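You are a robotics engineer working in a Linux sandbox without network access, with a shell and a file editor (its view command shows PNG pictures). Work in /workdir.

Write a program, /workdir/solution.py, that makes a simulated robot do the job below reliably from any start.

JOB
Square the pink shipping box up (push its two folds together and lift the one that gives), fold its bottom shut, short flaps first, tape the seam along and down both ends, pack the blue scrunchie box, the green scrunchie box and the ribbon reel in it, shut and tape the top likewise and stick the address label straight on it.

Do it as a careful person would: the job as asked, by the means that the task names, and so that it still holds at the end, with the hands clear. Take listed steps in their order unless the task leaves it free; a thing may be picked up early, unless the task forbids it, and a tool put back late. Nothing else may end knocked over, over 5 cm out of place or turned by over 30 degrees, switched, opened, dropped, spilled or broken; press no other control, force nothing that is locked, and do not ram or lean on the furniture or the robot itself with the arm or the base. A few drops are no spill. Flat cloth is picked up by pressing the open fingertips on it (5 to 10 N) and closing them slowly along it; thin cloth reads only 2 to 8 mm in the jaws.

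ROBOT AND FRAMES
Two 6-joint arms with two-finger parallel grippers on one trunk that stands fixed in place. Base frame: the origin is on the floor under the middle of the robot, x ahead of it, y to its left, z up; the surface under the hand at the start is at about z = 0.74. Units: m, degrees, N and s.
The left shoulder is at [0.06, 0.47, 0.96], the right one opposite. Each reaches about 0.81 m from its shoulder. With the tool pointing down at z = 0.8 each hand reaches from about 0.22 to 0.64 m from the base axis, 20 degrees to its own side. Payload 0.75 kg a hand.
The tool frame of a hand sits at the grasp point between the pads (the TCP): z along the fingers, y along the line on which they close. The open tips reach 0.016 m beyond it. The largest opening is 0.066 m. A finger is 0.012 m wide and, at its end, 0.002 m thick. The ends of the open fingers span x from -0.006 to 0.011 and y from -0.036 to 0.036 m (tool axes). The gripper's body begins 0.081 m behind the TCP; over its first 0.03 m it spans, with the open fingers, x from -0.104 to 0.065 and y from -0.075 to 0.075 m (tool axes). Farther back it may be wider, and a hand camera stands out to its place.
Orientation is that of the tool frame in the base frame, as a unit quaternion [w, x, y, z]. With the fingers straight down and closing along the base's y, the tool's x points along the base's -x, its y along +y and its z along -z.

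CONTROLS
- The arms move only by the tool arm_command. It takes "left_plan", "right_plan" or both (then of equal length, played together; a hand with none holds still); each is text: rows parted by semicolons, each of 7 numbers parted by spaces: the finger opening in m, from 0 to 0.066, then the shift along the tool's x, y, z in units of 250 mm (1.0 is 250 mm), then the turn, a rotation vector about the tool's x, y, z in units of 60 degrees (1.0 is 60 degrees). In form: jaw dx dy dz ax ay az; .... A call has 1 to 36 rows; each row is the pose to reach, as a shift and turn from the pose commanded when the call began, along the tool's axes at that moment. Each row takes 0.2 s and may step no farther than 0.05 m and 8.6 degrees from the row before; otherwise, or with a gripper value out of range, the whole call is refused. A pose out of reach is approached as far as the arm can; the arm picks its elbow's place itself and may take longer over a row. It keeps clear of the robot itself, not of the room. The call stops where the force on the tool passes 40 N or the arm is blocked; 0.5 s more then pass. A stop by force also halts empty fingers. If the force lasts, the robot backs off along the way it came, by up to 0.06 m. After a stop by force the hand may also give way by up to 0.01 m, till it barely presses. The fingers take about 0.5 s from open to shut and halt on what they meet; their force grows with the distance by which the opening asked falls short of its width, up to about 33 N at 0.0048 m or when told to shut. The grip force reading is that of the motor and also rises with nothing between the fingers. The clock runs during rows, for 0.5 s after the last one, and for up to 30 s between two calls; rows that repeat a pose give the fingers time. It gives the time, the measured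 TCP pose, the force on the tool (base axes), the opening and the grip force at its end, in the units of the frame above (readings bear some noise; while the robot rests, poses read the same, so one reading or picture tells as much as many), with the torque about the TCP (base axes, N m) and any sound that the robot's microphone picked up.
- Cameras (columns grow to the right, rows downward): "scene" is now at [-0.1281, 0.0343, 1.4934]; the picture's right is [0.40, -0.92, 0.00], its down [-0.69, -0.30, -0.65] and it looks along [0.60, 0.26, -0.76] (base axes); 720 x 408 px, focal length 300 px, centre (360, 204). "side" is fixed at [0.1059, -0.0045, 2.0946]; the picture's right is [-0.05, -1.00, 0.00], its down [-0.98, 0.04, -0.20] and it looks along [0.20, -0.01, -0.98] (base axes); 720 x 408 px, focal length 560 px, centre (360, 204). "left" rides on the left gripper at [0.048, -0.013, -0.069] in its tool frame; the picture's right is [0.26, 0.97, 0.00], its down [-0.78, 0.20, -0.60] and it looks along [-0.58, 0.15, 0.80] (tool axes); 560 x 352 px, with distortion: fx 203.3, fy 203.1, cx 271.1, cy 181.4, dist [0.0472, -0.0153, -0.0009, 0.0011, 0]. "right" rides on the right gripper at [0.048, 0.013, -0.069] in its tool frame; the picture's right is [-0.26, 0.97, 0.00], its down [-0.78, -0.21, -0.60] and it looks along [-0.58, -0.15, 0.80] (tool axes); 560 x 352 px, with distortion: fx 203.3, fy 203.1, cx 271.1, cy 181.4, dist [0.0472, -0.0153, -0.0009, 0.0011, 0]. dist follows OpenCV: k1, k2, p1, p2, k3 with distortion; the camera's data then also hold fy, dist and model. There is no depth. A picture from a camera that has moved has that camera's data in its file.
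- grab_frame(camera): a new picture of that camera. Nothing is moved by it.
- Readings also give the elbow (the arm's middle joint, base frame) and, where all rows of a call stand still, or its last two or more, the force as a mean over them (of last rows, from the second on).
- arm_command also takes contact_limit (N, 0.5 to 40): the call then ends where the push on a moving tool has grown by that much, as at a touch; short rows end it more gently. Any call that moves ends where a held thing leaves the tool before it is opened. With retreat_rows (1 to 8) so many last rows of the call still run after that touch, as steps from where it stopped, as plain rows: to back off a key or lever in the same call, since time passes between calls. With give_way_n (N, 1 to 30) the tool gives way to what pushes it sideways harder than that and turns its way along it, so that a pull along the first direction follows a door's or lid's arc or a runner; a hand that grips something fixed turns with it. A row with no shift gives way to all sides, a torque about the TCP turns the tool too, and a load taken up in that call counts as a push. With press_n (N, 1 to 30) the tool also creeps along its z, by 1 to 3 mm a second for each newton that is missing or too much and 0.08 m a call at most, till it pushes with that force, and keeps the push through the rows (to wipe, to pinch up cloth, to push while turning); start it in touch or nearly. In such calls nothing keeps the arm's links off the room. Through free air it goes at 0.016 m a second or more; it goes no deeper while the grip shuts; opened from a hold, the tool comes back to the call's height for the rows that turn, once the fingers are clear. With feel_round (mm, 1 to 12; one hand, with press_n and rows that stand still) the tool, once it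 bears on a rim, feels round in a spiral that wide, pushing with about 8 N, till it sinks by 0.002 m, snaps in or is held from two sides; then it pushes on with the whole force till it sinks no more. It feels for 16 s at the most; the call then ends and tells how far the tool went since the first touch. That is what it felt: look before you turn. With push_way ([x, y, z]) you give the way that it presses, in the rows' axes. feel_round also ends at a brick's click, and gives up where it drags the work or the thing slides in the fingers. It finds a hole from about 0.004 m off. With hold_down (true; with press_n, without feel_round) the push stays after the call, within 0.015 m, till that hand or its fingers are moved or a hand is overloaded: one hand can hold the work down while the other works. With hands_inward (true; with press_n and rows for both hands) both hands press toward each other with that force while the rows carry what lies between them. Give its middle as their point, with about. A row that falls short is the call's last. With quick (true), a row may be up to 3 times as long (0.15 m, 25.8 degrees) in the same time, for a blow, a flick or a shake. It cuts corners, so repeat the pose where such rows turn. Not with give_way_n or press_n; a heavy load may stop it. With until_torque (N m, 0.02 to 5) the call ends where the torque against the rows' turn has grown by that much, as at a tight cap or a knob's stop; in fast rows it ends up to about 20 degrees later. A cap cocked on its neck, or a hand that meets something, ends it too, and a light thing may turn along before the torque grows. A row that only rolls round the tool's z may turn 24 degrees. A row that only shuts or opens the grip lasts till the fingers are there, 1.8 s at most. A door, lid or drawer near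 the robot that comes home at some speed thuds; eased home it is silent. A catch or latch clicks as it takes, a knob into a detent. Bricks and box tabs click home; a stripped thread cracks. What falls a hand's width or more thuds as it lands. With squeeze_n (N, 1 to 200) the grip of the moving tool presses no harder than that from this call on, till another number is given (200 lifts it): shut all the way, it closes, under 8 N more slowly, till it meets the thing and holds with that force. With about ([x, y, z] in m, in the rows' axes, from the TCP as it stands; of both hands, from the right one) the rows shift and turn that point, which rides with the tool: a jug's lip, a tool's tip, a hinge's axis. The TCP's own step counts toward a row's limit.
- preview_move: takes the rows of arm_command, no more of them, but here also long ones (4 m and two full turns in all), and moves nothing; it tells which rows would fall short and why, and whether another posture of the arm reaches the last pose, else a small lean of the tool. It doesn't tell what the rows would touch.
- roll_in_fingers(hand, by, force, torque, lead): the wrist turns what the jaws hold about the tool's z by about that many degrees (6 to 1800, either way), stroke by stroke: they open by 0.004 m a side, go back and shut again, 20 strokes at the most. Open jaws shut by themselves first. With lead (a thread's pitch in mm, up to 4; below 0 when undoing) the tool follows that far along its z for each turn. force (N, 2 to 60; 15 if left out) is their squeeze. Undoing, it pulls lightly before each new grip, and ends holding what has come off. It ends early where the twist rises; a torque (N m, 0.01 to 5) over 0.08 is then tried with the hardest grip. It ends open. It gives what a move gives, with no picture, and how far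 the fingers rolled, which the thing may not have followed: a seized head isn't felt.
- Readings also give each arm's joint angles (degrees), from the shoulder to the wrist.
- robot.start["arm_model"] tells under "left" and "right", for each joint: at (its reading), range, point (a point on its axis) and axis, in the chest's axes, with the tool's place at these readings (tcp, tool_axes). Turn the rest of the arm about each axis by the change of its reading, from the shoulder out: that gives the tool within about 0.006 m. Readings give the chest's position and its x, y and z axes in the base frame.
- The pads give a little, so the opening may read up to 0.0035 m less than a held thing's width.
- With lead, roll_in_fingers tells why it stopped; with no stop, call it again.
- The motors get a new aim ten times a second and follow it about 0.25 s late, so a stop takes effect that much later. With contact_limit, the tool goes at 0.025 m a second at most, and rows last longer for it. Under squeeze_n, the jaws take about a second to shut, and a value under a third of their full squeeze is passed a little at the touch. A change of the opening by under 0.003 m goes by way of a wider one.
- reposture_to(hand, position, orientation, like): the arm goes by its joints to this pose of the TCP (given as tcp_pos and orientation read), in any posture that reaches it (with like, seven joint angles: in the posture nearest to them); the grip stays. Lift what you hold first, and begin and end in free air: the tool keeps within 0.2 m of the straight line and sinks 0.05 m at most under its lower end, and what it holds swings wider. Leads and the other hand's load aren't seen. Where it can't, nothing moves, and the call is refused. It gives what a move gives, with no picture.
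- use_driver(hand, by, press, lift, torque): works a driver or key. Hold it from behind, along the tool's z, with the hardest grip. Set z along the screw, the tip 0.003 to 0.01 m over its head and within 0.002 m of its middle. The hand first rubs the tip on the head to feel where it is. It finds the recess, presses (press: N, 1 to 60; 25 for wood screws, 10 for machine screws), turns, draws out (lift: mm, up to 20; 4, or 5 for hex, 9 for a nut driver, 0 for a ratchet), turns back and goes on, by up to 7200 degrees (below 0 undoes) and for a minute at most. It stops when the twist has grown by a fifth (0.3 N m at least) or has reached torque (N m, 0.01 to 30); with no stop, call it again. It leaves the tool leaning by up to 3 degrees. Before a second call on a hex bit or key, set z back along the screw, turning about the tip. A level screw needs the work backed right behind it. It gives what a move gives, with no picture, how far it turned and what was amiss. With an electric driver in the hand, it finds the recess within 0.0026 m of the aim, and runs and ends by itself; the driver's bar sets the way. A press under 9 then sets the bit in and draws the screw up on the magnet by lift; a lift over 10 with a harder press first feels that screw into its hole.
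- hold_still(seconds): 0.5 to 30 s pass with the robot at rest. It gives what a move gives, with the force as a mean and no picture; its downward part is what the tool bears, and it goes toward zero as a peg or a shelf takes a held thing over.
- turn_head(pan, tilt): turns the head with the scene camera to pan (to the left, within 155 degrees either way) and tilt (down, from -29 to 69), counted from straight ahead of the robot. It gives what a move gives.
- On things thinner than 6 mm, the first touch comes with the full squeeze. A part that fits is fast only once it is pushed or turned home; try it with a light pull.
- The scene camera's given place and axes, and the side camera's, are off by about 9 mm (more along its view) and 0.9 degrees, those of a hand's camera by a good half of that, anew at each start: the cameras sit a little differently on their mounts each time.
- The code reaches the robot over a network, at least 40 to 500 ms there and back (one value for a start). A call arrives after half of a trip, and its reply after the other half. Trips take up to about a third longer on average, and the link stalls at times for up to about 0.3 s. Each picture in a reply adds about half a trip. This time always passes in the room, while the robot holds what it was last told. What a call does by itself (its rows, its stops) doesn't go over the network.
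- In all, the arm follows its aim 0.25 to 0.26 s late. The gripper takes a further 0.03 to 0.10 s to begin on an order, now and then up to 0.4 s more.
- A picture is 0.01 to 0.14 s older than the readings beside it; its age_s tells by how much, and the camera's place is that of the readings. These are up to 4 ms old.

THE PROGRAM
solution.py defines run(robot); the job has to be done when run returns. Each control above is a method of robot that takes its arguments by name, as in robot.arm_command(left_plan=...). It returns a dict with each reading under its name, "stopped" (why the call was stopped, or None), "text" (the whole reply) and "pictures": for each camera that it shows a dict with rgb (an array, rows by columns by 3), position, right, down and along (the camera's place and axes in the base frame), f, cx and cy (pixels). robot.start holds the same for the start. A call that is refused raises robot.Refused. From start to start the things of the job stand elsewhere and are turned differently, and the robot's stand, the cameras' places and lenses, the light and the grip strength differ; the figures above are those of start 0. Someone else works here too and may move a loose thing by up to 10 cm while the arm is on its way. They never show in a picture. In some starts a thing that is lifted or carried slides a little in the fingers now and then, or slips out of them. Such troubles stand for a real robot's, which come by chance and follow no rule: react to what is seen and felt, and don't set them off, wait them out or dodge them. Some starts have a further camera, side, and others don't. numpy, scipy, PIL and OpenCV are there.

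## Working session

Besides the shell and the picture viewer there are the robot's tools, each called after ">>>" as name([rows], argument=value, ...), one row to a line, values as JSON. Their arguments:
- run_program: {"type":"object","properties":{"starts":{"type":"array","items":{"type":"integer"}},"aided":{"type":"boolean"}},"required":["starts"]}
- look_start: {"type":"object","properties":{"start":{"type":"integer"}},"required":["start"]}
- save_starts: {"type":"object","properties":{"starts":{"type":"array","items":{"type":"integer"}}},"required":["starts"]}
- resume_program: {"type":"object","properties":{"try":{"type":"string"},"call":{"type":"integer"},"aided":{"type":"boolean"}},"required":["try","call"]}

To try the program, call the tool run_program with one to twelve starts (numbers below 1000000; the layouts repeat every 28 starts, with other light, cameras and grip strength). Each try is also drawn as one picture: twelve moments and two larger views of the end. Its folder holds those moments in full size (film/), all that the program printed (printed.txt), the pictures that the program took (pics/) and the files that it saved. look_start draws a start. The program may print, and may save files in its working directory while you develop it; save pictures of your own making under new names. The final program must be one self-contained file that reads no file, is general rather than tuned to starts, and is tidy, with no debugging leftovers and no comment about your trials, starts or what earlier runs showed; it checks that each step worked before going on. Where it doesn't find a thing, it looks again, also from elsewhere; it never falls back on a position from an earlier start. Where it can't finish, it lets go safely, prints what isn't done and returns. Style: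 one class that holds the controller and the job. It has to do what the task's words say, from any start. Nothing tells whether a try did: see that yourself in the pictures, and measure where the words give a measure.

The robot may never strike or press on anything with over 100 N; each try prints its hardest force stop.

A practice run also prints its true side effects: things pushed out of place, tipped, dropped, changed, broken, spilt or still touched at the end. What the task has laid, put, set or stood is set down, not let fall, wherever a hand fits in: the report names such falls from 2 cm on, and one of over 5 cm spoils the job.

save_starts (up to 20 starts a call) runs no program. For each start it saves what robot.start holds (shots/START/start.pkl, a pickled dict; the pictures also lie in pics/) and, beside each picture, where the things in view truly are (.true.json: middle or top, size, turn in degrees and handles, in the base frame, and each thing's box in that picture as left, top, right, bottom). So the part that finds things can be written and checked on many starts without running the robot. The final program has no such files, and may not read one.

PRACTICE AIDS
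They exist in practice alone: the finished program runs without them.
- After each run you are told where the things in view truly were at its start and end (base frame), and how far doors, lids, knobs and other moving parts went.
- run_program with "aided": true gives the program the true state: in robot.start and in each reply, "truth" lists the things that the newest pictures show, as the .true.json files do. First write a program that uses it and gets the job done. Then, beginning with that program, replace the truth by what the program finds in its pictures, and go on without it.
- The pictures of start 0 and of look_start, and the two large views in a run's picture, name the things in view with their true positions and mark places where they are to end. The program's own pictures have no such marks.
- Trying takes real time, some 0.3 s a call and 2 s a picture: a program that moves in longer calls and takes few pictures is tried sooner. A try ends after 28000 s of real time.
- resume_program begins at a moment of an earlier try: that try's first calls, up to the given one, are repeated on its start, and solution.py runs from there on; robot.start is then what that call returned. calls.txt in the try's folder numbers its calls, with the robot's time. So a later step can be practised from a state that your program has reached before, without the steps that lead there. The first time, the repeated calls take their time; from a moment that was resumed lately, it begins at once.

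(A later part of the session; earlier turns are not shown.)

```bash
cd /workdir/dev; cat p2_ctl.py
```

```text
class Packer:
    def __init__(self, robot):
        self.robot = robot
        self.last = robot.start
        self.offset = {h: np.zeros(6) for h in HANDS}  # true joint angles less the readings
        self.trim = {h: np.zeros((2, 6)) for h in HANDS}  # learnt lag of each joint, going down and up
        self.way = {h: np.zeros(6) for h in HANDS}  # which way each joint last went, -1 to 1
        self.carried = {h: None for h in HANDS}
        self.jaw = {h: OPEN for h in HANDS}
        self.force = {h: FREE for h in HANDS}  # the push that the tool is to exert
        self.contact = {h: TIP for h in HANDS}  # where it does so, in the tool frame
        self.joints = {h: self.read_joints(h) for h in HANDS}  # true angles aimed at
        self.sent = {h: self.read_pose(h) for h in HANDS}  # the pose that the robot was told
        self.unsure = set(HANDS)  # hands whose told pose is not exactly known
        self.heard = []
        self.error = {"left": np.zeros(12), "right": np.zeros(12), "scene": np.zeros(6)}  # see View.correct
        self.grey = {}
        self.things = {}  # name: x, y and yaw
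        self.walls = {"table": [(0.5, 0, 0, 2, 2, TABLE)], "platform": [(-0.11, 0, 0, 0.6, 2, 0.838)]}  # see gap_to
        self.edges = None  # the table's near x and left y
        self.leaflet = 0.53  # nothing tall stands nearer than this
        self.box = None  # the opened box's middle (x, y), its yaw and the angle between its walls
        self.upright = False
        self.flaps = (0, 0, 0, 0)  # see standing_carton
        self.gun_axes = self.gun_place = None  # the held gun's axes in the tool frame, and where it lay

    # ------------------------------------------------------------------ arm control

    def read_joints(self, hand):
        """The joint angles as read; the tool's pose gives them with less noise."""
        q = np.delete(np.array(self.last[hand + "_joint angles"], float), 2)
        steady = inverse(hand, *self.read_pose(hand), q)
        return steady if steady is not None and np.abs(steady - q).max() < 0.6 else q

    def read_pose(self, hand):
        w, x, y, z = self.last[hand + "_orientation"]
        return vec(*self.last[hand + "_tcp_pos"]), Rotation.from_quat([x, y, z, w]).as_matrix()

    def here(self, hand):
        """Where the tool truly is."""
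        q = self.read_joints(hand)
        p, R = forward(hand, q + self.offset[hand])
        return p + self.read_pose(hand)[0] - forward(hand, q)[0], R

    def aim(self, hand):
        return forward(hand, self.joints[hand])

    def short(self, hand):
        """How far the tool lies off its aim: what it touches pushes it this way."""
        return self.here(hand)[0] - self.aim(hand)[0]

    def tip(self, hand):
        p, R = self.here(hand)
        return p + R @ TIP

    def span(self):
        return np.linalg.norm(self.tip("left") - self.tip("right"))

    def width(self, hand):
        return self.last[hand + "_gripper_width"]

    def command_for(self, hand, q, way, force):
        """The pose to ask for so that the soft joints come to the true angles q, and push with that force."""
        loads = joint_loads(hand, q, self.carried[hand])
        down, up = self.trim[hand]
        lag = SAG * loads - way * (DRAG + DRAG_PER_LOAD * np.abs(loads)) + (up + down + way * (up - down)) / 2
        asked = q - self.offset[hand] - lag + GIVE * joint_efforts(hand, q, force, self.contact[hand])
        asked[2] = max(asked[2], 14.0)
        return forward(hand, asked)

    def reach(self, hand, p, R, like=None):
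        q = inverse(hand, p, R, like)
        if q is None or not within_limits(q - self.offset[hand]):
            raise Unreachable(f"the {hand} hand cannot reach {np.round(p, 3)}")
        return q

    def play(self, tracks, **options):
        """Runs tracks (hand: list of true joint angles, opening and push) together. False if the robot stopped."""
        count = max(len(track) for track in tracks.values())
        state = {h: (self.sent[h], self.joints[h], self.way[h]) for h in tracks}
        rows = []
        for k in range(count):
            goal, parts = {}, 1
            for hand, track in tracks.items():
                q, jaw, force = track[min(k, len(track) - 1)]
                pose, before, way = state[hand][:3]
                way = np.clip(way + 6 * (q - before) / DRAG, -1, 1)
                goal[hand] = (self.command_for(hand, q, way, force), q, way, jaw, force)
                parts = max(parts, np.linalg.norm(goal[hand][0][0] - pose[0]) / 0.048,
                            np.linalg.norm(turn_of(pose[1].T @ goal[hand][0][1])) / 8.4)
            parts = int(np.ceil(parts))
            for i in range(1, parts + 1):
                rows.append({h: (blend(state[h][0], goal[h][0], i / parts), *goal[h][1:]) for h in tracks})
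            state = goal
        calls = int(np.ceil(len(rows) / 36))
        for k in range(calls):
            if not self.send(rows[k * len(rows) // calls:(k + 1) * len(rows) // calls], options):
                return False
        return True

    def send(self, rows, options):
        plans = {}
        for hand in rows[0]:
            p0, R0 = self.sent[hand]
            numbers = [(jaw, *(R0.T @ (p - p0) / 0.25), *(turn_of(R0.T @ R) / 60))
                       for (p, R), _, _, jaw, _ in (row[hand] for row in rows)]
            plans[hand + "_plan"] = "; ".join(" ".join(f"{x:.5f}" for x in row) for row in numbers)
        self.last = self.robot.arm_command(**plans, **options)
        for hand in rows[0]:
            self.sent[hand], self.joints[hand], self.way[hand], self.jaw[hand], self.force[hand] = rows[-1][hand]
        self.heard += re.findall(r"\w+", " ".join(re.findall(r"heard:(.*)", self.last["text"])))
        astray = [h for h in rows[0] if np.linalg.norm(self.short(h)) > 0.008 and f"{h} hand out of reach" in self.last["text"]]
        for hand in rows[0] if self.last["stopped"] else astray:
            self.joints[hand] = self.read_joints(hand) + self.offset[hand]
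            self.way[hand], self.force[hand] = np.zeros(6), FREE
            self.sent[hand] = self.read_pose(hand)
            self.unsure.add(hand)
        return not self.last["stopped"] and not astray

    def lines(self, ways, speed, turn):
        """Tracks for straight lines through (position, axes, opening, push); None or left out means unchanged."""
        now = {h: (*self.aim(h), self.jaw[h], self.force[h]) for h in ways}
        q = {h: self.joints[h] for h in ways}
        tracks = {h: [] for h in ways}
        for k in range(max(len(way) for way in ways.values())):
            goal, steps = {}, 1
            for hand, way in ways.items():
                given = (*(way[k] if k < len(way) else ()), None, None, None, None)
                goal[hand] = tuple(old if new is None else new for old, new in zip(now[hand], given))
                steps = max(steps, np.linalg.norm(goal[hand][0] - now[hand][0]) / (0.2 * speed),
                            np.linalg.norm(goal[hand][3] - now[hand][3]) / 4,
                            np.linalg.norm(turn_of(now[hand][1].T @ goal[hand][1])) / (0.2 * turn))
            steps = int(np.ceil(steps - 1e-6))
            for hand in ways:
                for i in range(1, steps + 1):
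                    q[hand] = self.reach(hand, *blend(now[hand], goal[hand], i / steps), q[hand])
                    tracks[hand].append((q[hand], goal[hand][2], now[hand][3] + i / steps * (goal[hand][3] - now[hand][3])))
            now = goal
        return tracks

    def go(self, left=None, right=None, speed=0.15, turn=36, **options):
        ways = {h: w if isinstance(w, list) else [w] for h, w in zip(HANDS, (left, right)) if w}
        return self.play(self.lines(ways, speed, turn), **options)

    def both(self, pairs, **options):
        return self.go(left=[pair[0] for pair in pairs], right=[pair[1] for pair in pairs], **options)

    def move(self, hand, p=None, R=None, jaw=None, **options):
        return self.go(**{hand: (p, R, jaw)}, **options)

    def shift(self, hand, by, **options):
        return self.go(**{hand: (self.aim(hand)[0] + by, None, None, FREE)}, **options)

    def grip(self, hand, jaw, **options):
        return self.play({hand: [(self.joints[hand], jaw, self.force[hand])] * 2}, **options)

    def clasp(self, hand, thinnest, thickest):
        """Shuts the fingers; true if they hold something of the right width."""
        self.grip(hand, 0)
        if not thinnest < self.width(hand) < thickest:
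            self.grip(hand, 0)
        return thinnest < self.width(hand) < thickest

    def carry(self, hand, name, thinnest, way, **options):
        if not self.go(**{hand: way}, **options) or self.width(hand) < thinnest:
            raise Failed(f"the {name} did not stay in the {hand} hand, or it met something")

    def learn(self, *hands):
        """After a move through free air: takes what each joint still lags into its trim."""
        for hand in hands:
            error = np.clip(self.read_joints(hand) + self.offset[hand] - self.joints[hand], -0.6, 0.6)
            self.trim[hand][0] += 0.6 * error * (self.way[hand] < -0.9)
            self.trim[hand][1] += 0.6 * error * (self.way[hand] > 0.9)

    def wait(self, seconds):
        self.last = self.robot.hold_still(seconds=seconds)

    def jump(self, hand, q):
        """Lets the robot go to these joint angles by itself, which also makes the told pose known."""
        way = np.clip(6 * (q - self.joints[hand]) / DRAG, -1, 1)
        pose = self.command_for(hand, q, way, FREE)
        x, y, z, w = Rotation.from_matrix(pose[1]).as_quat()
        try:
            self.last = self.robot.reposture_to(hand=hand, position=pose[0].tolist(),
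                                                orientation=[float(v) for v in (w, x, y, z)],
                                                like=np.insert(q - self.offset[hand], 2, 0).tolist())
        except self.robot.Refused:
            return False
        self.sent[hand], self.joints[hand], self.way[hand], self.force[hand] = pose, q, way, FREE
        self.unsure.discard(hand)
        return True

    # ------------------------------------------------------------------ ways through the room

    def room(self, hand, p, R, jaw=None, ignore=()):
        """How far the hand in this pose keeps from everything."""
        points = p + hand_points(hand, self.jaw[hand] if jaw is None else jaw) @ R.T
        if self.carried[hand]:
            points = np.vstack([points, p + self.carried[hand][2] @ R.T])
        x, y, z = points.T
        gaps = [gap_to(wall, points) for name, walls in self.walls.items() if name not in ignore for wall in walls]
        return float(np.min([*gaps, np.max([0.8 * (self.leaflet - x) + 0.5 * (z - TABLE), y - 0.06, z - 1.01], axis=0)]))

    def fits(self, hand, poses, raised=False, jaw=None, ignore=(), stretch=0.58):
        """The least room along these poses; below 0 also where the arm cannot follow them with ease."""
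        try:
            q, least = self.posture(hand, *poses[0][:2], raised), 1.0
            for p, R, *_ in poses:
                before, q = q, self.reach(hand, p, R, q)
                far = np.linalg.norm(p - 0.2 * R[:, 2] - SHOULDER[hand])
                if far > stretch or np.abs(q - before).max() > 100 or not within_limits(q, 7) or abs(q[4]) < 6:
                    return -1.0
                least = min(least, self.room(hand, p, R, jaw, ignore))
            return least
        except Unreachable:
            return -1.0

    def posture(self, hand, p, R, raised=False):
        """Joint angles for a pose, with the wrist bent down or raised."""
        return self.reach(hand, p, R, vec(0, 0, 0, 0, -1e6 if raised else 1e6, 0))

    def sweep(self, hand, *postures):
        """The track through these joint angles with all joints turning evenly."""
        track, start = [], self.joints[hand]
        for q in postures:
            steps = int((np.abs(q - start) / (4.5, 4.5, 4.5, 7, 7, 8)).max()) + 1
            track += [(start + (q - start) * (i + 1) / steps, self.jaw[hand], FREE) for i in range(steps)]
            start = q
        return track

    def route(self, hand, goal):
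        """A track to the joint angles goal that keeps clear of everything, rising on the way as far as needed."""
        ends = [(*forward(hand, q), q) for q in (self.joints[hand], goal)]
        rooms = [self.room(hand, p, R) for p, R, _ in ends]
        options = []
        for rise in np.arange(0, 0.29, 0.04):
            for inward in (0, 0.5):
                level = min(p[2] for p, _, _ in ends) + rise
                over = [inverse(hand, p + max(level - p[2], 0) * (UP + inward * unit((SHOULDER[hand] - p) * (1, 1, 0))), R, q)
                        for p, R, q in ends]
                if any(q is None or not within_limits(q - self.offset[hand]) for q in over):
                    continue
                track = self.sweep(hand, *over, goal)
                spare = 1.0
                for q, *_ in track:
                    p, R = forward(hand, q)
                    needed = min(0.025, *(room + 0.3 * np.linalg.norm(p - end[0]) for room, end in zip(rooms, ends)))
                    spare = min(spare, self.room(hand, p, R) - needed)
                if spare > -0.003:
                    return track
                options.append((spare, len(options), track))
        return max(options)[2] if options else self.sweep(hand, goal)

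    def travel(self, **goals):
        """Takes hands through free air to these joint angles."""
        for attempt in range(3):
            for hand in self.unsure & set(goals):
                self.jump(hand, self.read_joints(hand) + self.offset[hand] - vec(0, 1, 0, 0, 0, 0))
            self.play({hand: self.route(hand, q) for hand, q in goals.items()})
            off = {hand: np.abs(self.read_joints(hand) + self.offset[hand] - q) for hand, q in goals.items()}
            for hand in goals:
                if np.linalg.norm(self.short(hand)) < 0.01 and hand not in self.unsure and off[hand].max() > 25:
                    self.jump(hand, goals[hand])
            if all(np.linalg.norm(self.here(hand)[0] - forward(hand, q)[0]) < 0.012 for hand, q in goals.items()):
                return self.learn(*goals)
            self.unsure.update(goals)
        raise Failed("an arm does not get where it is sent")

    def bring(self, left=None, right=None, raised=False):
        """Takes hands through free air to these poses."""
        self.travel(**{hand: self.posture(hand, *pose[:2], raised) for hand, pose in zip(HANDS, (left, right)) if pose})

    def park(self, *hands):
        """Takes hands out of the scene camera's view of the table."""
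        self.travel(**{h: self.posture(h, vec(0.27, -0.39 * MIRROR[h] - 0.02, 1.08), tool(-UP, x=vec(-1, 0, 0))) for h in hands})


    def withdraw(self, *hands):
        """Lets go, backs hands away from whatever they touch, and parks them."""
        for hand in hands:
            if 0.0008 < self.width(hand) and self.jaw[hand] == 0:
                self.grip(hand, min(self.width(hand) + 0.016, OPEN))
            self.carried[hand] = None
            p, R = self.aim(hand)
            for away in (0.04 * UP - 0.05 * R[:, 2], -0.05 * R[:, 2]):
                if self.room(hand, p, R) < 0.03 and inverse(hand, p + away, R) is not None:
                    self.shift(hand, away, speed=0.08)
                    break
        self.park(*hands)
```

```bash
cd /workdir/dev; cat p3_look.py p4_items.py
```

```text
    # ------------------------------------------------------------------ looking

    def look(self, camera):
        picture = self.robot.grab_frame(camera=camera)["pictures"][camera]
        view = View(camera, picture, None if camera == "scene" else self.read_joints(camera))
        view.correct(self.error[camera])
        if camera not in self.grey:
            self.grey[camera] = np.median(view.table_grey(), axis=0)
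        view.grey = self.grey[camera]
        return view

    def put_on_map(self, name, place):
        self.things[name], self.walls[name] = place, footprint(name, place)
        for x, y, yaw, length, width, _ in self.walls[name] if name in (*ITEMS, "flat box") else ():
            corners = brick(x, y, yaw, length, width, 0)
            self.leaflet = max(self.leaflet, corners[corners[:, 1] < -0.02, 0].max(initial=0) + 0.005)

    def find(self, name, view):
        """Searches a view for a thing, and notes its place."""
        layers, region, yaws, least, parts = THINGS[name]
        guess, score = view.search(layers, region, yaws)
        if score >= least:
            reaches = (4, 3, 2) if view.name == "scene" else (12, 6, 3, 2)
            self.put_on_map(name, fit([(view, *part) for part in parts], guess, (0.008, 0.008, 6), reaches)[0])
        return score >= least

    def confirm(self, name, view):
        """Measures a thing from near by, where it was last seen or wherever the view shows it."""
        for attempt in range(2):
            place, doubt, agree = fit([(view, *part) for part in THINGS[name][4]], self.things[name], (0.01, 0.01, 6), (16, 8, 4, 2))
            if agree.mean() > 0.25 and doubt[:2].max() < 0.002 and (name == "reel" or doubt[2] < 2):
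                self.put_on_map(name, place)
                return True
            if attempt or not self.find(name, view):
                return False

    def survey(self, *names, hands=HANDS):
        """Finds things with the scene camera; for what that misses, the hands' cameras look from above."""
        view = self.look("scene")
        missing = [name for name in names if not self.find(name, view)]
        if missing:
            self.park(*hands)
            view = self.look("scene")
            missing = [name for name in missing if not self.find(name, view)]
        for hand, x, y in (("left", 0.28, 0.2), ("left", 0.42, 0.1), ("right", 0.28, -0.15), ("right", 0.42, -0.4)):
            if missing and hand in hands:
                self.bring(**{hand: (vec(x, y, 1.04), tool(-UP, x=vec(-1, 0, 0)))})
                near = self.look(hand)
                missing = [name for name in missing if not self.find(name, near)]
                self.park(hand)
        if missing:
            raise Failed("cannot find the " + " and the ".join(missing))
        return view

    def viewpoints(self, hand, target, count):
        """Postures, as unlike each other as may be, from which the hand's camera sees the flat box."""
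        options = []
        for tilt, way, far, roll in product((8, 25, 42, 55), range(0, 360, 30), (0.24, 0.32, 0.4), range(0, 360, 30)):
            along = sin(tilt) * heading(way) - cos(tilt) * UP
            R = tool(along, x=heading(roll)) @ ry(10)
            p = target - far * along - R @ vec(0.048, 0, -0.069)
            q = inverse(hand, p, R)
            if (q is not None and 0.86 < p[2] < 1.12 and abs(q[3]) < 95 and 20 < q[4] < 112 and abs(q[5]) < 150
                    and 28 < q[2] < 130 and p[0] > 0.24 and MIRROR[hand] * p[1] < 0.12 and self.room(hand, p, R) > 0.06):
                options.append(q)
        options = np.array(options)
        chosen = [options[np.argmin(options[:, 5])]]
        while len(chosen) < count:
            apart = np.linalg.norm((options[:, None] - chosen) * (2, 2, 1.5, 1, 1.3, 0.7), axis=2).min(1)
            chosen.append(options[np.argmax(apart)])
        return sorted(chosen, key=lambda q: q[5])

    def calibrate(self, attempt):
        """Works out how far the joints and cameras are off, from pictures of the flat box and the fingertips."""
        self.jaw.update(dict.fromkeys(HANDS, OPEN))
        self.take_stock()
        views = [self.look("scene")]
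        before = self.things["flat box"]
        for hand in HANDS:
            for q in self.viewpoints(hand, vec(*before[:2], TABLE), 7):
                self.travel(**{hand: q})
                views.append(self.look(hand))
            self.park(hand)
            own = [view for view in views if view.name == hand]
            self.grey[hand] = np.median(np.vstack([view.table_grey() for view in own]), axis=0)
            for view in own:
                view.grey = self.grey[hand]
        self.survey("flat box")
        if np.abs((self.things["flat box"] - before) / (0.003, 0.003, 0.8)).max() > 1:
            raise Failed("the flat box was moved while the cameras measured it")
        part = {"left": slice(3, 15), "right": slice(15, 27), "scene": slice(27, 33)}

        def cameras(x):
            for view in views:
                view.correct(x[part[view.name]])

        def tips(view):
            return lambda x: fingertips(*forward(view.name, view.joints + x[part[view.name]][:6]))

        terms = [(view, *THINGS["flat box"][4][0]) for view in views] + [(view, dark, tips(view)) for view in views[1:]]
        arm = (1.2, 0.7, 0.7, 3, 1.3, 1.3, 4, 4, 9, 0.5, 0.5, 0.5)
        x, _, agree = fit(terms, (*before, *np.zeros(30)), (0.012, 0.012, 1.5, *arm, *arm, 6, 6, 10, 0.6, 0.6, 0.6),
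                          (36, 28, 20, 12, 6, 3, 2), cameras)
        if min(np.median(agree[1:8]), np.median(agree[8:15])) < 0.35:
            raise Failed("the cameras' pictures of the flat box do not agree")
        self.error = {camera: x[numbers] for camera, numbers in part.items()}
        for hand in HANDS:
            self.joints[hand] = self.joints[hand] + self.error[hand][:6] - self.offset[hand]
            self.offset[hand] = self.error[hand][:6]
        self.take_stock()

    def take_stock(self):
        """Maps the table and all that lies on it."""
        view = self.survey(*THINGS)
        self.edges = view.table_edges()
        self.walls["dresser"] = [(0.76, self.edges[1] + 0.43, 0, 0.8, 0.8, 0.865), (0.84, self.edges[1] + 0.46, 0, 0.8, 0.8, 1.33)]

    def see_box(self, shape, guess, spread, cameras=("scene",)):
        """Fits the opened box, given by its place and further numbers; searches round the guess if it is not there."""
        views = [self.look(camera) for camera in cameras]
        best = None
        for shift in sorted(product((0, -1, 1), repeat=3), key=lambda s: np.abs(s).sum()):
            start = vec(*guess)
            start[:3] += np.multiply(shift, (0.06, 0.06, 22))
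            x, _, agree = fit([(view, pink, shape) for view in views], start, spread, (12, 8, 5, 3, 2))
            if best is None or agree.mean() > best[1]:
                best = x, agree.mean()
            if best[1] > 0.6:
                break
        if best[1] < 0.3:
            raise Failed("the box does not look as it should")
        return best[0]

    def set_box(self, place):
        self.box = vec(*place)
        tall = self.rim() + FLAP * cos(min(self.flaps)) + 0.003
        self.walls["box"] = [(*place[:3], LONG + 2 * CARD + SHORT * abs(cos(place[3])), SHORT * sin(place[3]) + 2 * CARD, tall)]

    def see_standing(self, *cameras, doubt=1.0):
        """Measures the standing box; gives how far it lies from where it was thought to be."""
        was = self.box
        self.set_box(self.see_box(lambda place: standing_carton(place, self.upright, self.flaps), was,
                                  doubt * vec(0.01, 0.01, 3, 2), cameras or ("scene",)))
        return np.linalg.norm((self.box - was)[:3] * (1, 1, 0.002))

    def rim(self):
        """The height of the standing box's long upper creases."""
        return 0.838 if self.upright else 0.912

    def frame(self):
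        """The standing box's middle at the height of its rim, and its long and short axes."""
        return vec(*self.box[:2], self.rim()), heading(self.box[2]), heading(self.box[2] + 90)
    # ------------------------------------------------------------------ the things to pack

    def item_grip(self, name, place, side, hold, tilt):
        """Pose of a hand that holds an item across, leans over toward the bearing side and tilts across that."""
        m, (lean, off) = heading(side), hold
        R = turned(tilt * m) @ tool(-cos(lean) * UP - sin(lean) * m, x=m)
        tip = vec(*place[:2], 0.753) if name == "reel" else vec(*place[:2], 0.76 - 0.00025 * abs(tilt)) - off * m
        return tip - R @ TIP, R

    def item_grips(self, hand, name, place, holds, least=0.004):
        """The grips (side, hold, tilt) with which a hand can take an item at a place, each after its merit, best first."""
        found = []
        for side, hold in product(range(0, 360, 30) if name == "reel" else (place[2], place[2] + 180), holds):
            for tilt in (0,) if name == "reel" else (0, -7, 7, -15, 15):
                p, R = self.item_grip(name, place, side, hold, tilt)
                room = self.fits(hand, [(p, R), (p + 0.06 * UP, R)], jaw=OPEN, ignore=(name, "table"), stretch=0.585)
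                if room > least:
                    twist = abs(self.posture(hand, p, R)[5])
                    found.append((min(room, 0.02) - 2e-5 * twist - 1e-3 * HOLDS.index(hold) - 3e-4 * abs(tilt), (side, hold, tilt)))
                if room > 0.012:
                    break
        return sorted(found, reverse=True)

    def in_the_way(self, name, place):
        """Whether an item lies where the box is worked on, or where the left hand cannot take it for packing."""
        corners = brick(*footprint(name, place)[0][:5], 0)
        return np.any((corners[:, 1] < 0.05) & (corners[:, 0] < 0.54)) or not self.item_grips("left", name, place, [PACKING])

    def free_spots(self, name, low):
        """Free places for an item on the table to the left of y = low, those that leave most room for others first."""
        near, left = self.edges
        spots = []
        for x, y, yaw in product(np.arange(near + 0.032, 0.5, 0.012), np.arange(low + 0.028, left - 0.025, 0.012),
                                 [0] if name == "reel" else (0, 90, 45, 135)):
            _, _, _, length, width, _ = footprint(name, vec(x, y, yaw))[0]
            rim = np.array([(u * length, v * width, 0) for u, v in product((-0.5, -0.25, 0, 0.25, 0.5), (-0.5, 0, 0.5))])
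            rim = vec(x, y, 0.745) + rim @ rz(yaw).T
            gap = min(gap_to(wall, rim).min() for other, walls in self.walls.items() if other not in (name, "table") for wall in walls)
            if gap > 0.015 and rim[:, 0].min() > near + 0.004 and low < rim[:, 1].min() and rim[:, 1].max() < left - 0.008:
                spots.append((rim[:, 0].max() - 0.6 * min(rim[:, 1].min(), low + 0.07) - 0.5 * min(gap, 0.04), x, y, yaw))
        return [vec(*spot[1:]) for spot in sorted(spots)]

    def plan_removal(self, name, low):
        """A hand, a grip, and a place left of y = low with the grip there; the right hand only brings an item nearer to the left."""
        was = self.things[name]
        settled = [other for other in ITEMS if other != name and other in self.things and not self.in_the_way(other, self.things[other])]
        hand = "left" if self.item_grips("left", name, was, HOLDS, -0.005) else "right"
        spots = self.free_spots(name, low if hand == "left" else -0.06)
        options = []
        for merit, grip in self.item_grips(hand, name, was, HOLDS, -0.005)[:3]:
            for spot in spots:
                ends = self.item_grips(hand, name, spot, grip[1:2])
                later = ends and self.item_grips("left", name, spot, [PACKING])
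                if later:
                    self.put_on_map(name, spot)
                    if not any(self.in_the_way(other, self.things[other]) for other in settled):
                        worth = min(merit, 0.006) + min(ends[0][0], later[0][0], 0.006) - 1e-4 * abs(later[0][1][2])
                        options.append((worth, -len(options), (hand, grip, spot, ends[0][1])))
                    self.put_on_map(name, was)
                    if options and options[-1][0] == min(merit, 0.006) + 0.006:
                        break
        return max(options)[2] if options else None

    def take_item(self, hand, name, grip):
        """Takes an item and lifts it a little."""
        seen = self.things[name]
        p, R = self.item_grip(name, seen, *grip)
        self.jaw[hand] = OPEN
        self.bring(**{hand: (p + 0.06 * UP, R)})
        if not self.confirm(name, self.look(hand)) or np.linalg.norm(self.things[name][:2] - seen[:2]) > 0.015:
            raise Failed(f"the {name} is no longer where it was")
        side = grip[0] + (0 if name == "reel" else wrap(self.things[name][2] - grip[0], 180))
        p, R = self.item_grip(name, self.things[name], side, *grip[1:])
        self.move(hand, p + 0.03 * UP, R, speed=0.08)
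        self.learn(hand)
        if not self.move(hand, p, speed=0.05) or self.short(hand)[2] > 0.005 or not self.clasp(hand, 0.03, 0.06):
            self.go(**{hand: [(None, None, OPEN)] * 2 + [(p + 0.06 * UP,)]})
            raise Failed(f"the fingers missed the {name}")
        level = self.item_grip(name, self.things[name], side, grip[1], 0)
        body = brick(*footprint(name, self.things[name])[0][:5], 0.034)
        self.carried[hand] = 0.04, TIP, (body - level[0]) @ level[1]
        del self.things[name], self.walls[name]
        self.carry(hand, name, 0.02, [(p + 0.05 * UP,)], speed=0.08)

    def remove(self, name, hand, grip, spot, end_grip):
        self.take_item(hand, name, grip)
        p, R = self.item_grip(name, spot, *end_grip)
        p = p + 0.0006 * abs(end_grip[2]) * UP
        self.bring(**{hand: (p + 0.05 * UP, R)})
        self.carry(hand, name, 0.02, [(p + 0.012 * UP,), (p + 0.0005 * UP,)], speed=0.05)
        self.grip(hand, OPEN)
        self.carried[hand] = None
        self.shift(hand, 0.06 * UP, speed=0.1)
        self.put_on_map(name, spot)
        if hand == "right":
            self.park(hand)

    def clear_table(self):
        """Moves the things to pack out of the way, to where the left hand can take them later."""
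        moved = set()
        for _ in range(6):
            names = [name for name in ITEMS if name not in moved and self.in_the_way(name, self.things[name])]
            names.sort(key=lambda name: (name == "reel", -self.things[name][1]))
            plans = ((name, self.plan_removal(name, low)) for low in (0.054, 0.03) for name in names)
            name, plan = next(((name, plan) for name, plan in plans if plan), (None, None))
            if not plan:
                return
            self.remove(name, *plan)
            if plan[0] == "left":
                moved.add(name)
```

```bash
cd /workdir/dev; cat p5_open.py p6_box.py
```

```text
    # ------------------------------------------------------------------ opening the box

    def fold_poses(self, flat, heights, gaps, angle=0.0):
        """Poses of the shut fingers at the flat box's folds, the right one raised on its arc by angle.
        They lean so that a corner of their tips bears on each crease: only there does a push open the box."""
        e, n = heading(flat[2]), heading(flat[2] + 90)
        c, corner = vec(*flat[:2], TABLE), vec(-0.002, 0, 0.016)
        lean, aside = np.interp(angle, (24, 48), (21, 28)), np.interp(flat[2], (-110, -75), (0.4, 0.1))
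        left, right = tool(sin(lean) * e - cos(lean) * UP + aside * n, x=-e), tool(-sin(14) * e - cos(14) * UP, x=e)
        arc = SHORT * ((cos(angle) - 1) * e + sin(angle) * UP)
        return ((c - (0.18 + gaps[0]) * e + (0.011 * sin(lean) + heights[0]) * UP - left @ corner, left),
                (c + (0.18 + gaps[1]) * e + arc + (0.011 * sin(14) + heights[1]) * UP - right @ corner, right))

    def flap_grip(self, place, slant):
        """Pose of the right hand on the upper near flap of the opened box, as it lies, and the pose before that."""
        e, n = heading(place[2]), heading(place[2] + 90)
        p = vec(*place[:2], TABLE + 0.008) + SHORT * (cos(place[3]) * e + sin(place[3]) * UP) - 0.105 * n
        R = tool(cos(28) * heading(place[2] + 90 + slant) - sin(28) * UP, y=UP)
        return (p - 0.036 / cos(slant) * heading(place[2] + 90 + slant) + 0.003 * UP, R), (p, R)

    def flap_slant(self, place):
        """The room for the right hand at the opened box's flap, and the best slant to come in at."""
        return max((min(self.fits("right", self.flap_grip(place, slant), jaw=0.055, ignore=("flat box", "table")), 0.02)
                    - 1e-4 * abs(slant - 58), slant) for slant in (58, 50, 42))

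    def room_to_open(self, flat):
        """The least room that the hands have to open the flat box at this place and to take it up."""
        poses = zip(HANDS, *(self.fold_poses(flat, (0, 0), (gap, gap)) for gap in (0.012, -0.008)))
        room = min(self.fits(hand, way, jaw=0, ignore=("flat box", "table"), stretch=0.57) for hand, *way in poses)
        front = flat[:2] - 0.075 * heading(flat[2])[:2]
        return room if room < 0.01 else min(room, self.flap_slant(vec(*front, flat[2], 27))[0])

    def flat_gap(self, flat):
        """How far the flat box at this place keeps from other things and from the table's ends."""
        rim = [(u, v, 0.0) for u in np.linspace(-0.18, 0.18, 19) for v in np.linspace(-0.123, 0.123, 13)]
        rim = vec(*flat[:2], 0.75) + np.array(rim) @ rz(flat[2]).T
        gaps = [gap_to(wall, rim).min() for name, walls in self.walls.items() if name not in ("flat box", "table") for wall in walls]
        return min(*gaps, self.leaflet + 0.01 - rim[:, 0].max(), flat[0] - self.edges[0] - 0.09)

    def pressing(self, hand, lean, flat, height):
        """Pose of shut fingers over that hand's end of the flat box."""
        along, top = (-0.15, 0.7473) if hand == "left" else (0.06, 0.7535)
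        spot = vec(*flat[:2], top + height + 0.0055 * sin(lean)) + along * heading(flat[2])
        home = unit((SHOULDER[hand] - spot) * (1, 1, 0))
        R = tool(-cos(lean) * UP - sin(lean) * home, x=home)
        return spot - R @ TIP, R, 0.0

    def flat_goal(self, yaws):
        """Where to slide the flat box so that both hands can work on it."""
        flat = self.things["flat box"]
        least = min(self.flat_gap(flat), 0.008)

        def merit(goal):
            gaps = [self.flat_gap(flat + part * (goal - flat)) - least for part in (0.3, 0.6)]
            crowding = min(self.flat_gap(goal) - 0.012, 0) + 0.5 * min(*gaps, 0)
            room = np.clip(self.room_to_open(goal), -0.05, 0.02) if crowding > -0.02 else -0.05
            return room + crowding - np.linalg.norm((goal - FLAT_PLACE) * (0.05, 0.05, 0.0004))

        return max((vec(*goal) for goal in product(np.arange(0.35, 0.45, 0.015), np.arange(-0.26, -0.05, 0.015), yaws)), key=merit)

    def slide_flat(self, leans, goal):
        """Slides the flat box under the fingertips of the hands whose leans are given."""
        def poses(*steps):
            flat = self.things["flat box"]
            return {h: [self.pressing(h, lean, flat + part * (goal - flat), height) for part, height in steps] for h, lean in leans.items()}

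        self.jaw.update(dict.fromkeys(leans, 0.0))
        self.bring(**{hand: way[0] for hand, way in poses((0, 0.05)).items()})
        if self.sees_flat(leans):
            self.go(**poses((0, 0.012), (0, -0.004), (0.33, -0.004), (0.67, -0.004), (1, -0.004), (1, 0.05)), speed=0.055)
            self.put_on_map("flat box", goal)
            if self.sees_flat(leans):
                return
        self.withdraw(*HANDS)
        self.survey("flat box")

    def sees_flat(self, hands):
        """Measures the flat box with these hands' cameras; true if it is about where it was thought to be."""
        was = self.things["flat box"]
        views = [self.look(hand) for hand in hands]
        place, _, agree = fit([(view, *THINGS["flat box"][4][0]) for view in views], was, (0.01, 0.01, 3), (24, 12, 6, 3, 2))
        if agree.mean() < 0.3 or np.linalg.norm(place[:2] - was[:2]) > 0.03:
            return False
        self.put_on_map("flat box", place)
        return True

    def place_flat(self):
        """Slides the flat box to where it is opened."""
        for _ in range(4):
            flat = self.things["flat box"]
            goal = self.flat_goal(FLAT_PLACE[2] + vec(0, -7, 7))
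            if abs(flat[2] - goal[2]) < 6 and self.room_to_open(flat) > min(0.012, self.room_to_open(goal) - 0.004):
                return
            leans = [lean for lean in (10, 20, 30, 40) if self.fits(
                "left", [self.pressing("left", lean, place, 0) for place in (flat, goal)], jaw=0, ignore=("flat box", "table")) > 0.004]
            if leans:
                self.slide_flat({"left": leans[0], "right": 0}, goal)
            else:
                self.slide_flat({"right": 0}, self.flat_goal([flat[2]]))

    def open_flat(self, attempt):
        """Pushes the flat box's folds together and lifts the one that gives, so far that the box stays open."""
        push, height = ((15, 0.005), (20, 0.0035), (22, 0.006))[attempt % 3]
        self.survey("flat box", *ITEMS, "gun")
        self.clear_table()
        self.place_flat()
        self.save("c")
        self.jaw.update(left=0.0, right=0.0)
        self.bring(*self.fold_poses(self.things["flat box"], (0.05, 0.05), (0.01, 0.01)))
        if not self.sees_flat(HANDS):
            raise Failed("the flat box is no longer where it was")
        flat = self.things["flat box"]
        e = heading(flat[2])
        self.both([self.fold_poses(flat, (over, over), (0.007, 0.009)) for over in (0.015, -0.005)], speed=0.04)
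        heights = vec(-0.005, self.short("right")[2] - 0.005 + height)

        def poses(gap, push, angle=0.0):
            left, right = self.fold_poses(flat, heights, (0.007, gap), angle)
            return (*left, 0.0, 0.6 * push * e), (*right, 0.0, -push * e)

        self.both([poses(0.009, 0), poses(0.005, 0)], speed=0.03)
        heights[1] -= self.short("right")[2]
        self.both([poses(-0.009, 0), poses(-0.009, push)], speed=0.03)
        before = self.span()
        self.note("pushed")
        gave = self.both([poses(-0.009, push, angle) for angle in range(3, 25, 3)], speed=0.02) and 0.005 < before - self.span() < 0.02
        self.note("lifted %.1f" % (1e3 * (before - self.span())))
        if not gave:
            self.both([poses(-0.009, 4), poses(0.009, 0)], speed=0.06)
            raise Failed("the flat box's fold does not give")
        self.both([poses(-0.009, 8, angle) for angle in (33, 48, 60, 68)], speed=0.1)
        self.wait(4)
        self.note("raised")
        p = self.aim("right")[0]
        self.go(left=(None, None, None, FREE), right=[(p + 0.016 * e + 0.006 * UP, None, None, FREE), (p + 0.06 * e + 0.06 * UP,)], speed=0.05)
        self.shift("left", 0.1 * UP - 0.015 * e)
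        self.walls["flat box"] = [(*flat, 0.36, 0.246, 0.82)]
        self.park(*HANDS)
        self.box = self.see_box(lying_carton, vec(*(flat[:2] - 0.075 * e[:2]), flat[2], 26), (0.015, 0.015, 4, 8))
        if self.box[3] < 15:
            raise Failed("the box has fallen flat again")

    def stand_up(self, attempt):
        """Takes the opened box by a bottom flap and stands it on its top flaps."""
        if attempt:
            self.box = self.see_box(lying_carton, self.box, (0.015, 0.015, 4, 4))
        slant = self.flap_slant(self.box)[1]
        before, _ = self.flap_grip(self.box, slant)
        self.jaw["right"] = 0.055
        self.bring(right=(before[0] + 0.06 * UP, before[1]))
        self.box = self.see_box(lying_carton, self.box, (0.01, 0.01, 3, 3), ("scene", "right"))
        before, (p, R) = self.flap_grip(self.box, slant)
        self.go(right=[before, (p, R)], speed=0.06)
        if not self.clasp("right", 0.001, 0.012):
            self.go(right=[(None, None, 0.055)] * 2 + [before], speed=0.06)
            raise Failed("the fingers missed the bottom flap")
        self.note("flap w%.1f" % (1e3 * self.width("right")))
        place = vec(*STANDING_PLACE, self.box[3])
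        e, n = heading(place[2]), heading(place[2] + 90)
        down = vec(*place[:2], TABLE + 0.226) + SHORT / 2 * heading(place[2] + place[3])
        hanging = tool(-cos(slant) * UP - sin(slant) * e, y=n)
        self.carry("right", "box", 0.001, [(p + 0.1 * UP,), (p + 0.16 * UP,), (down + 0.035 * UP, hanging)], speed=0.1, turn=25)
        self.note("hanging")
        self.carry("right", "box", 0.001, [(down - 0.003 * UP,)], speed=0.04)
        self.note("down")
        back = down - 0.06 * hanging[:, 2]
        self.go(right=[(None, None, 0.03)] * 2 + [(back,), (back + 0.05 * UP,)], speed=0.08)
        del self.things["flat box"], self.walls["flat box"]
        self.set_box(place)
        self.park("right")
        self.see_standing(doubt=1.5)

    # ------------------------------------------------------------------ squaring, folding and turning the box

    def short_flap_grips(self, place, over=0.0):
        """Poses of both hands on the upright short flaps of the box as it stands upside down."""
        c, e, t = vec(*place[:2], 0.962 + over), heading(place[2]), heading(place[2] + place[3])
        lean = np.interp(place[3], (27, 100), (20, 0))
        return (c - LONG / 2 * e, tool(sin(lean) * t - cos(lean) * UP, x=-t)), (c + LONG / 2 * e, tool(-UP, x=-t))

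    def square(self, attempt):
        """Takes the box by its short flaps and bends its walls so far past square that they spring back to it."""
        if attempt:
            self.see_standing(doubt=2)
        self.jaw.update(left=0.03, right=0.03)
        self.bring(*self.short_flap_grips(self.box, 0.065))
        self.see_standing("scene", *HANDS)
        was = self.box
        self.both([self.short_flap_grips(was, over) for over in (0.05, 0)], speed=0.08)
        self.both([[(None, None, 0.0)] * 2] * 3)
        self.note("gripped %.1f %.1f" % (1e3 * self.width("left"), 1e3 * self.width("right")))
        if not all(0.001 < self.width(hand) < 0.008 for hand in HANDS):
            raise Failed("the fingers missed the short flaps")
        places = [vec(*(was[:3] + min(1, 1.5 * part) * (SQUARE_PLACE - was[:3])), was[3] + part * (148 - was[3])) for part in np.linspace(0, 1, 7)]
        bent = self.both([self.short_flap_grips(place) for place in places[1:]], turn=30)
        if bent:
            self.wait(2.5 + 8 * attempt)
            self.note("bent")
            self.set_box((*SQUARE_PLACE, 90))
            self.both([self.short_flap_grips((*SQUARE_PLACE, angle)) for angle in (120, 93)], turn=30)
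        self.both([[(None, None, 0.03)] * 2] * 3 + [[(self.aim(hand)[0] + 0.06 * UP,) for hand in HANDS]])
        self.see_standing("scene", *HANDS, doubt=2)
        if abs(self.box[3] - 90) > 5:
            raise Failed("the box is not square")

    def fold_short_flaps(self, seconds):
        """Bends both short flaps far into the box and holds them there, so that they stay down."""
        def poses(angle, radius, gap=0.0, push=0.0):
            c, e, n = self.frame()
            pair = []
            for inward in (e, -e):
                lean = np.interp(angle, (90, 150), (25, 8))
                R = tool(sin(lean) * inward - cos(lean) * UP, x=-n)
                along, out = cos(angle) * UP + sin(angle) * inward, sin(angle) * UP - cos(angle) * inward
                tip = c - CARD * UP - 0.104 * inward + radius * along + (0.005 + gap) * out
                pair.append((tip - R @ TIP, R, 0.0, -push * out))
            return pair

        self.jaw.update(left=0.0, right=0.0)
        self.bring(*poses(0, 0.115, 0.02))
        self.both([poses(0, 0.095, 0.018), poses(0, 0.045, 0.014), poses(0, 0.045)])
        angles = np.linspace(18, 134 if self.upright else 143, 8)
        folded = self.both([poses(angle, np.interp(angle, (90, 143), (0.045, 0.04)), 0, 4) for angle in angles], speed=0.1)
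        self.note("bent")
        if folded:
            self.wait(seconds)
            self.both([poses(110, 0.045), poses(85, 0.045), poses(70, 0.045, 0.02)], speed=0.1)
        self.flaps = (0, 80, 0, 80)
        e = self.frame()[1]
        self.go(**{hand: (self.aim(hand)[0] + 0.06 * UP + 0.05 * MIRROR[hand] * e, None, None, FREE) for hand in HANDS})
        self.note("short flaps")
        if not folded:
            raise Failed("the short flaps do not fold")

    def long_flap_grip(self, side, angle, back=0.0):
        """Pose of the left hand on the end of the far (side 1) or near (-1) long flap, folded in by angle."""
        c, e, n = self.frame()
        out = cos(angle) * UP - side * sin(angle) * n
        R = tool(cos(20) * e - sin(20) * out, x=-out)
        return c + side * SHORT / 2 * n - 0.085 * e + 0.048 * out - back * R[:, 2] - 0.002 * UP, R

    def take_long_flap(self, side):
        self.go(left=[(*self.long_flap_grip(side, 0, 0.05), 0.03), self.long_flap_grip(side, 0)], speed=0.08)
        if not self.clasp("left", 0.001, 0.008):
            raise Failed("the fingers missed a long flap")

    def turn_long_flap(self, side):
        """Folds the held flap most of the way; if it jams, takes it back."""
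        for angles in ((15, 30), (45, 60, 73)):
            if not self.go(left=[self.long_flap_grip(side, angle) for angle in angles], turn=25) or np.linalg.norm(self.short("left")) > 0.02:
                self.note("jam")
                self.go(left=[self.long_flap_grip(side, 0)], turn=25)
                raise Failed("a long flap jams")
            self.note("long %d w%.1f" % (angles[-1], 1e3 * self.width("left")))

    def shut(self, attempt):
        """Folds the short flaps, then the long ones, and leaves the left hand holding them down."""
        if attempt:
            self.see_standing(doubt=2)
        self.fold_short_flaps(24 if self.upright or attempt else 16)
        self.save("g%d" % self.upright)
        p, R = self.long_flap_grip(1, 0, 0.07)
        self.park("right")
        self.jaw.update(left=0.03, right=OPEN)
        self.bring(left=(p + 0.03 * UP, R), raised=True)
        self.see_standing()
        self.take_long_flap(1)
        self.set_box((*TAPING_PLACE, self.box[3]))
        self.carry("left", "box", 0.001, [self.long_flap_grip(1, 0)], speed=0.06, turn=15)
        c, e, n = self.frame()
        level = tool(-UP, x=n)
        self.bring(right=(c + 0.05 * n + 0.14 * UP, level))
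        self.see_standing("scene", "right")
        c, e, n = self.frame()
        spot = c - 0.035 * n - level @ TIP
        self.go(right=[(spot + 0.11 * UP,), (spot + 0.04 * UP,)], speed=0.1)
        self.learn("right")
        self.go(right=[(spot - self.short("right") * (1, 1, 0) - 0.009 * UP,)], speed=0.05)
        self.note("pressed")
        self.turn_long_flap(1)
        beyond = spot + 0.04 * e + 0.065 * n
        self.go(right=[(spot + 0.045 * UP,), (beyond + 0.045 * UP,), (beyond + 0.02 * UP,)], speed=0.1)
        self.go(left=[(None, None, 0.012)] * 2 + [self.long_flap_grip(1, 73, 0.06)], speed=0.1)
        self.go(left=[(*self.long_flap_grip(-1, 0, 0.07), 0.03)], right=[(beyond - 0.001 * UP,)])
        self.take_long_flap(-1)
        self.turn_long_flap(-1)
        self.wait(4)
        self.go(left=[self.long_flap_grip(-1, 57), self.long_flap_grip(-1, 40), (None, None, 0.016), (None, None, 0.016),
                      self.long_flap_grip(-1, 40, 0.06)], turn=30)
        hold, slant = self.seam_hold()
        self.go(left=[(hold - 0.07 * e - 0.025 * n + 0.075 * UP, slant, OPEN), (hold - 0.025 * n + 0.07 * UP,)])
        self.go(left=[(hold - 0.014 * n + 0.04 * UP,), (hold + 0.012 * UP,), (hold,), (hold, None, None, -10 * UP)], speed=0.06)
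        self.go(right=[(beyond + 0.04 * UP,), (beyond + 0.08 * UP + 0.05 * e - 0.03 * n, tool(-UP, x=n + 0.6 * e))])
        self.note("held")
        self.flaps = (90,) * 4
        self.set_box(self.box)
        if abs(self.short("left")[2]) > 0.012:
            raise Failed("the long flaps do not lie shut")

    def seam_hold(self):
        """Pose of the open left hand with a fingertip on each shut long flap."""
        c, e, _ = self.frame()
        R = tool(cos(20) * e - sin(20) * UP, x=-UP)
        return c - 0.06 * e + 0.007 * UP - R @ TIP, R

    def turn_over(self, attempt):
        """Takes the box between both hands by its ends and stands it on its taped bottom."""
        def poses(middle, yaw, roll, gap=-0.002, push=11):
            e, down = heading(yaw), sin(roll) * heading(yaw + 90) - cos(roll) * UP
            pitch = (28 if roll < 90 else 40) * cos(roll)
            axes = [tool(cos(pitch) * inward + sin(pitch) * down, x=down) for inward in (e, -e)]
            return [(middle - (END + 0.0055 * abs(sin(pitch)) + gap) * inward - R @ TIP, R, OPEN, push * inward) for inward, R in zip((e, -e), axes)]

        def carry(way, **options):
            if not self.both(way, **options) or self.span() < LONG - 0.006:
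                raise Failed("the box did not stay between the hands")
            self.note("carried %.0f" % (1e3 * self.span()))

        self.see_standing()
        self.jaw.update(dict.fromkeys(HANDS, OPEN))
        self.bring(*poses(self.frame()[0] - 0.02 * UP, self.box[2], 0, 0.05, 0), raised=True)
        self.see_standing()
        start, yaw = self.frame()[0] - 0.062 * UP, self.box[2]
        self.both([poses(start, yaw, 0, gap, 0) for gap in (0.03, 0.012)], speed=0.08)
        self.learn(*HANDS)
        carry([poses(start, yaw, 0, 0, 0), poses(start, yaw, 0), poses(start + 0.02 * UP, yaw, 0)], speed=0.04)
        high, end = vec(0.36, -0.12, 0.92), vec(*PACKING_PLACE[:2], TABLE + 0.065)
        carry([poses(high, -80, roll) for roll in range(0, 181, 10)] + [poses(end + 0.025 * UP, PACKING_PLACE[2], 180)], speed=0.08, turn=30)
        carry([poses(end - 0.003 * UP, PACKING_PLACE[2], 180)], speed=0.03)
        self.both([poses(end + over * UP, PACKING_PLACE[2], 180, gap, 0) for over, gap in ((0, 0.003), (0, 0.02), (0.08, 0.06))], speed=0.06)
        self.upright, self.flaps = True, (0, 0, 0, 0)
        self.set_box((*PACKING_PLACE, self.box[3]))
        self.park(*HANDS)
        self.see_standing(doubt=1.5)
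```

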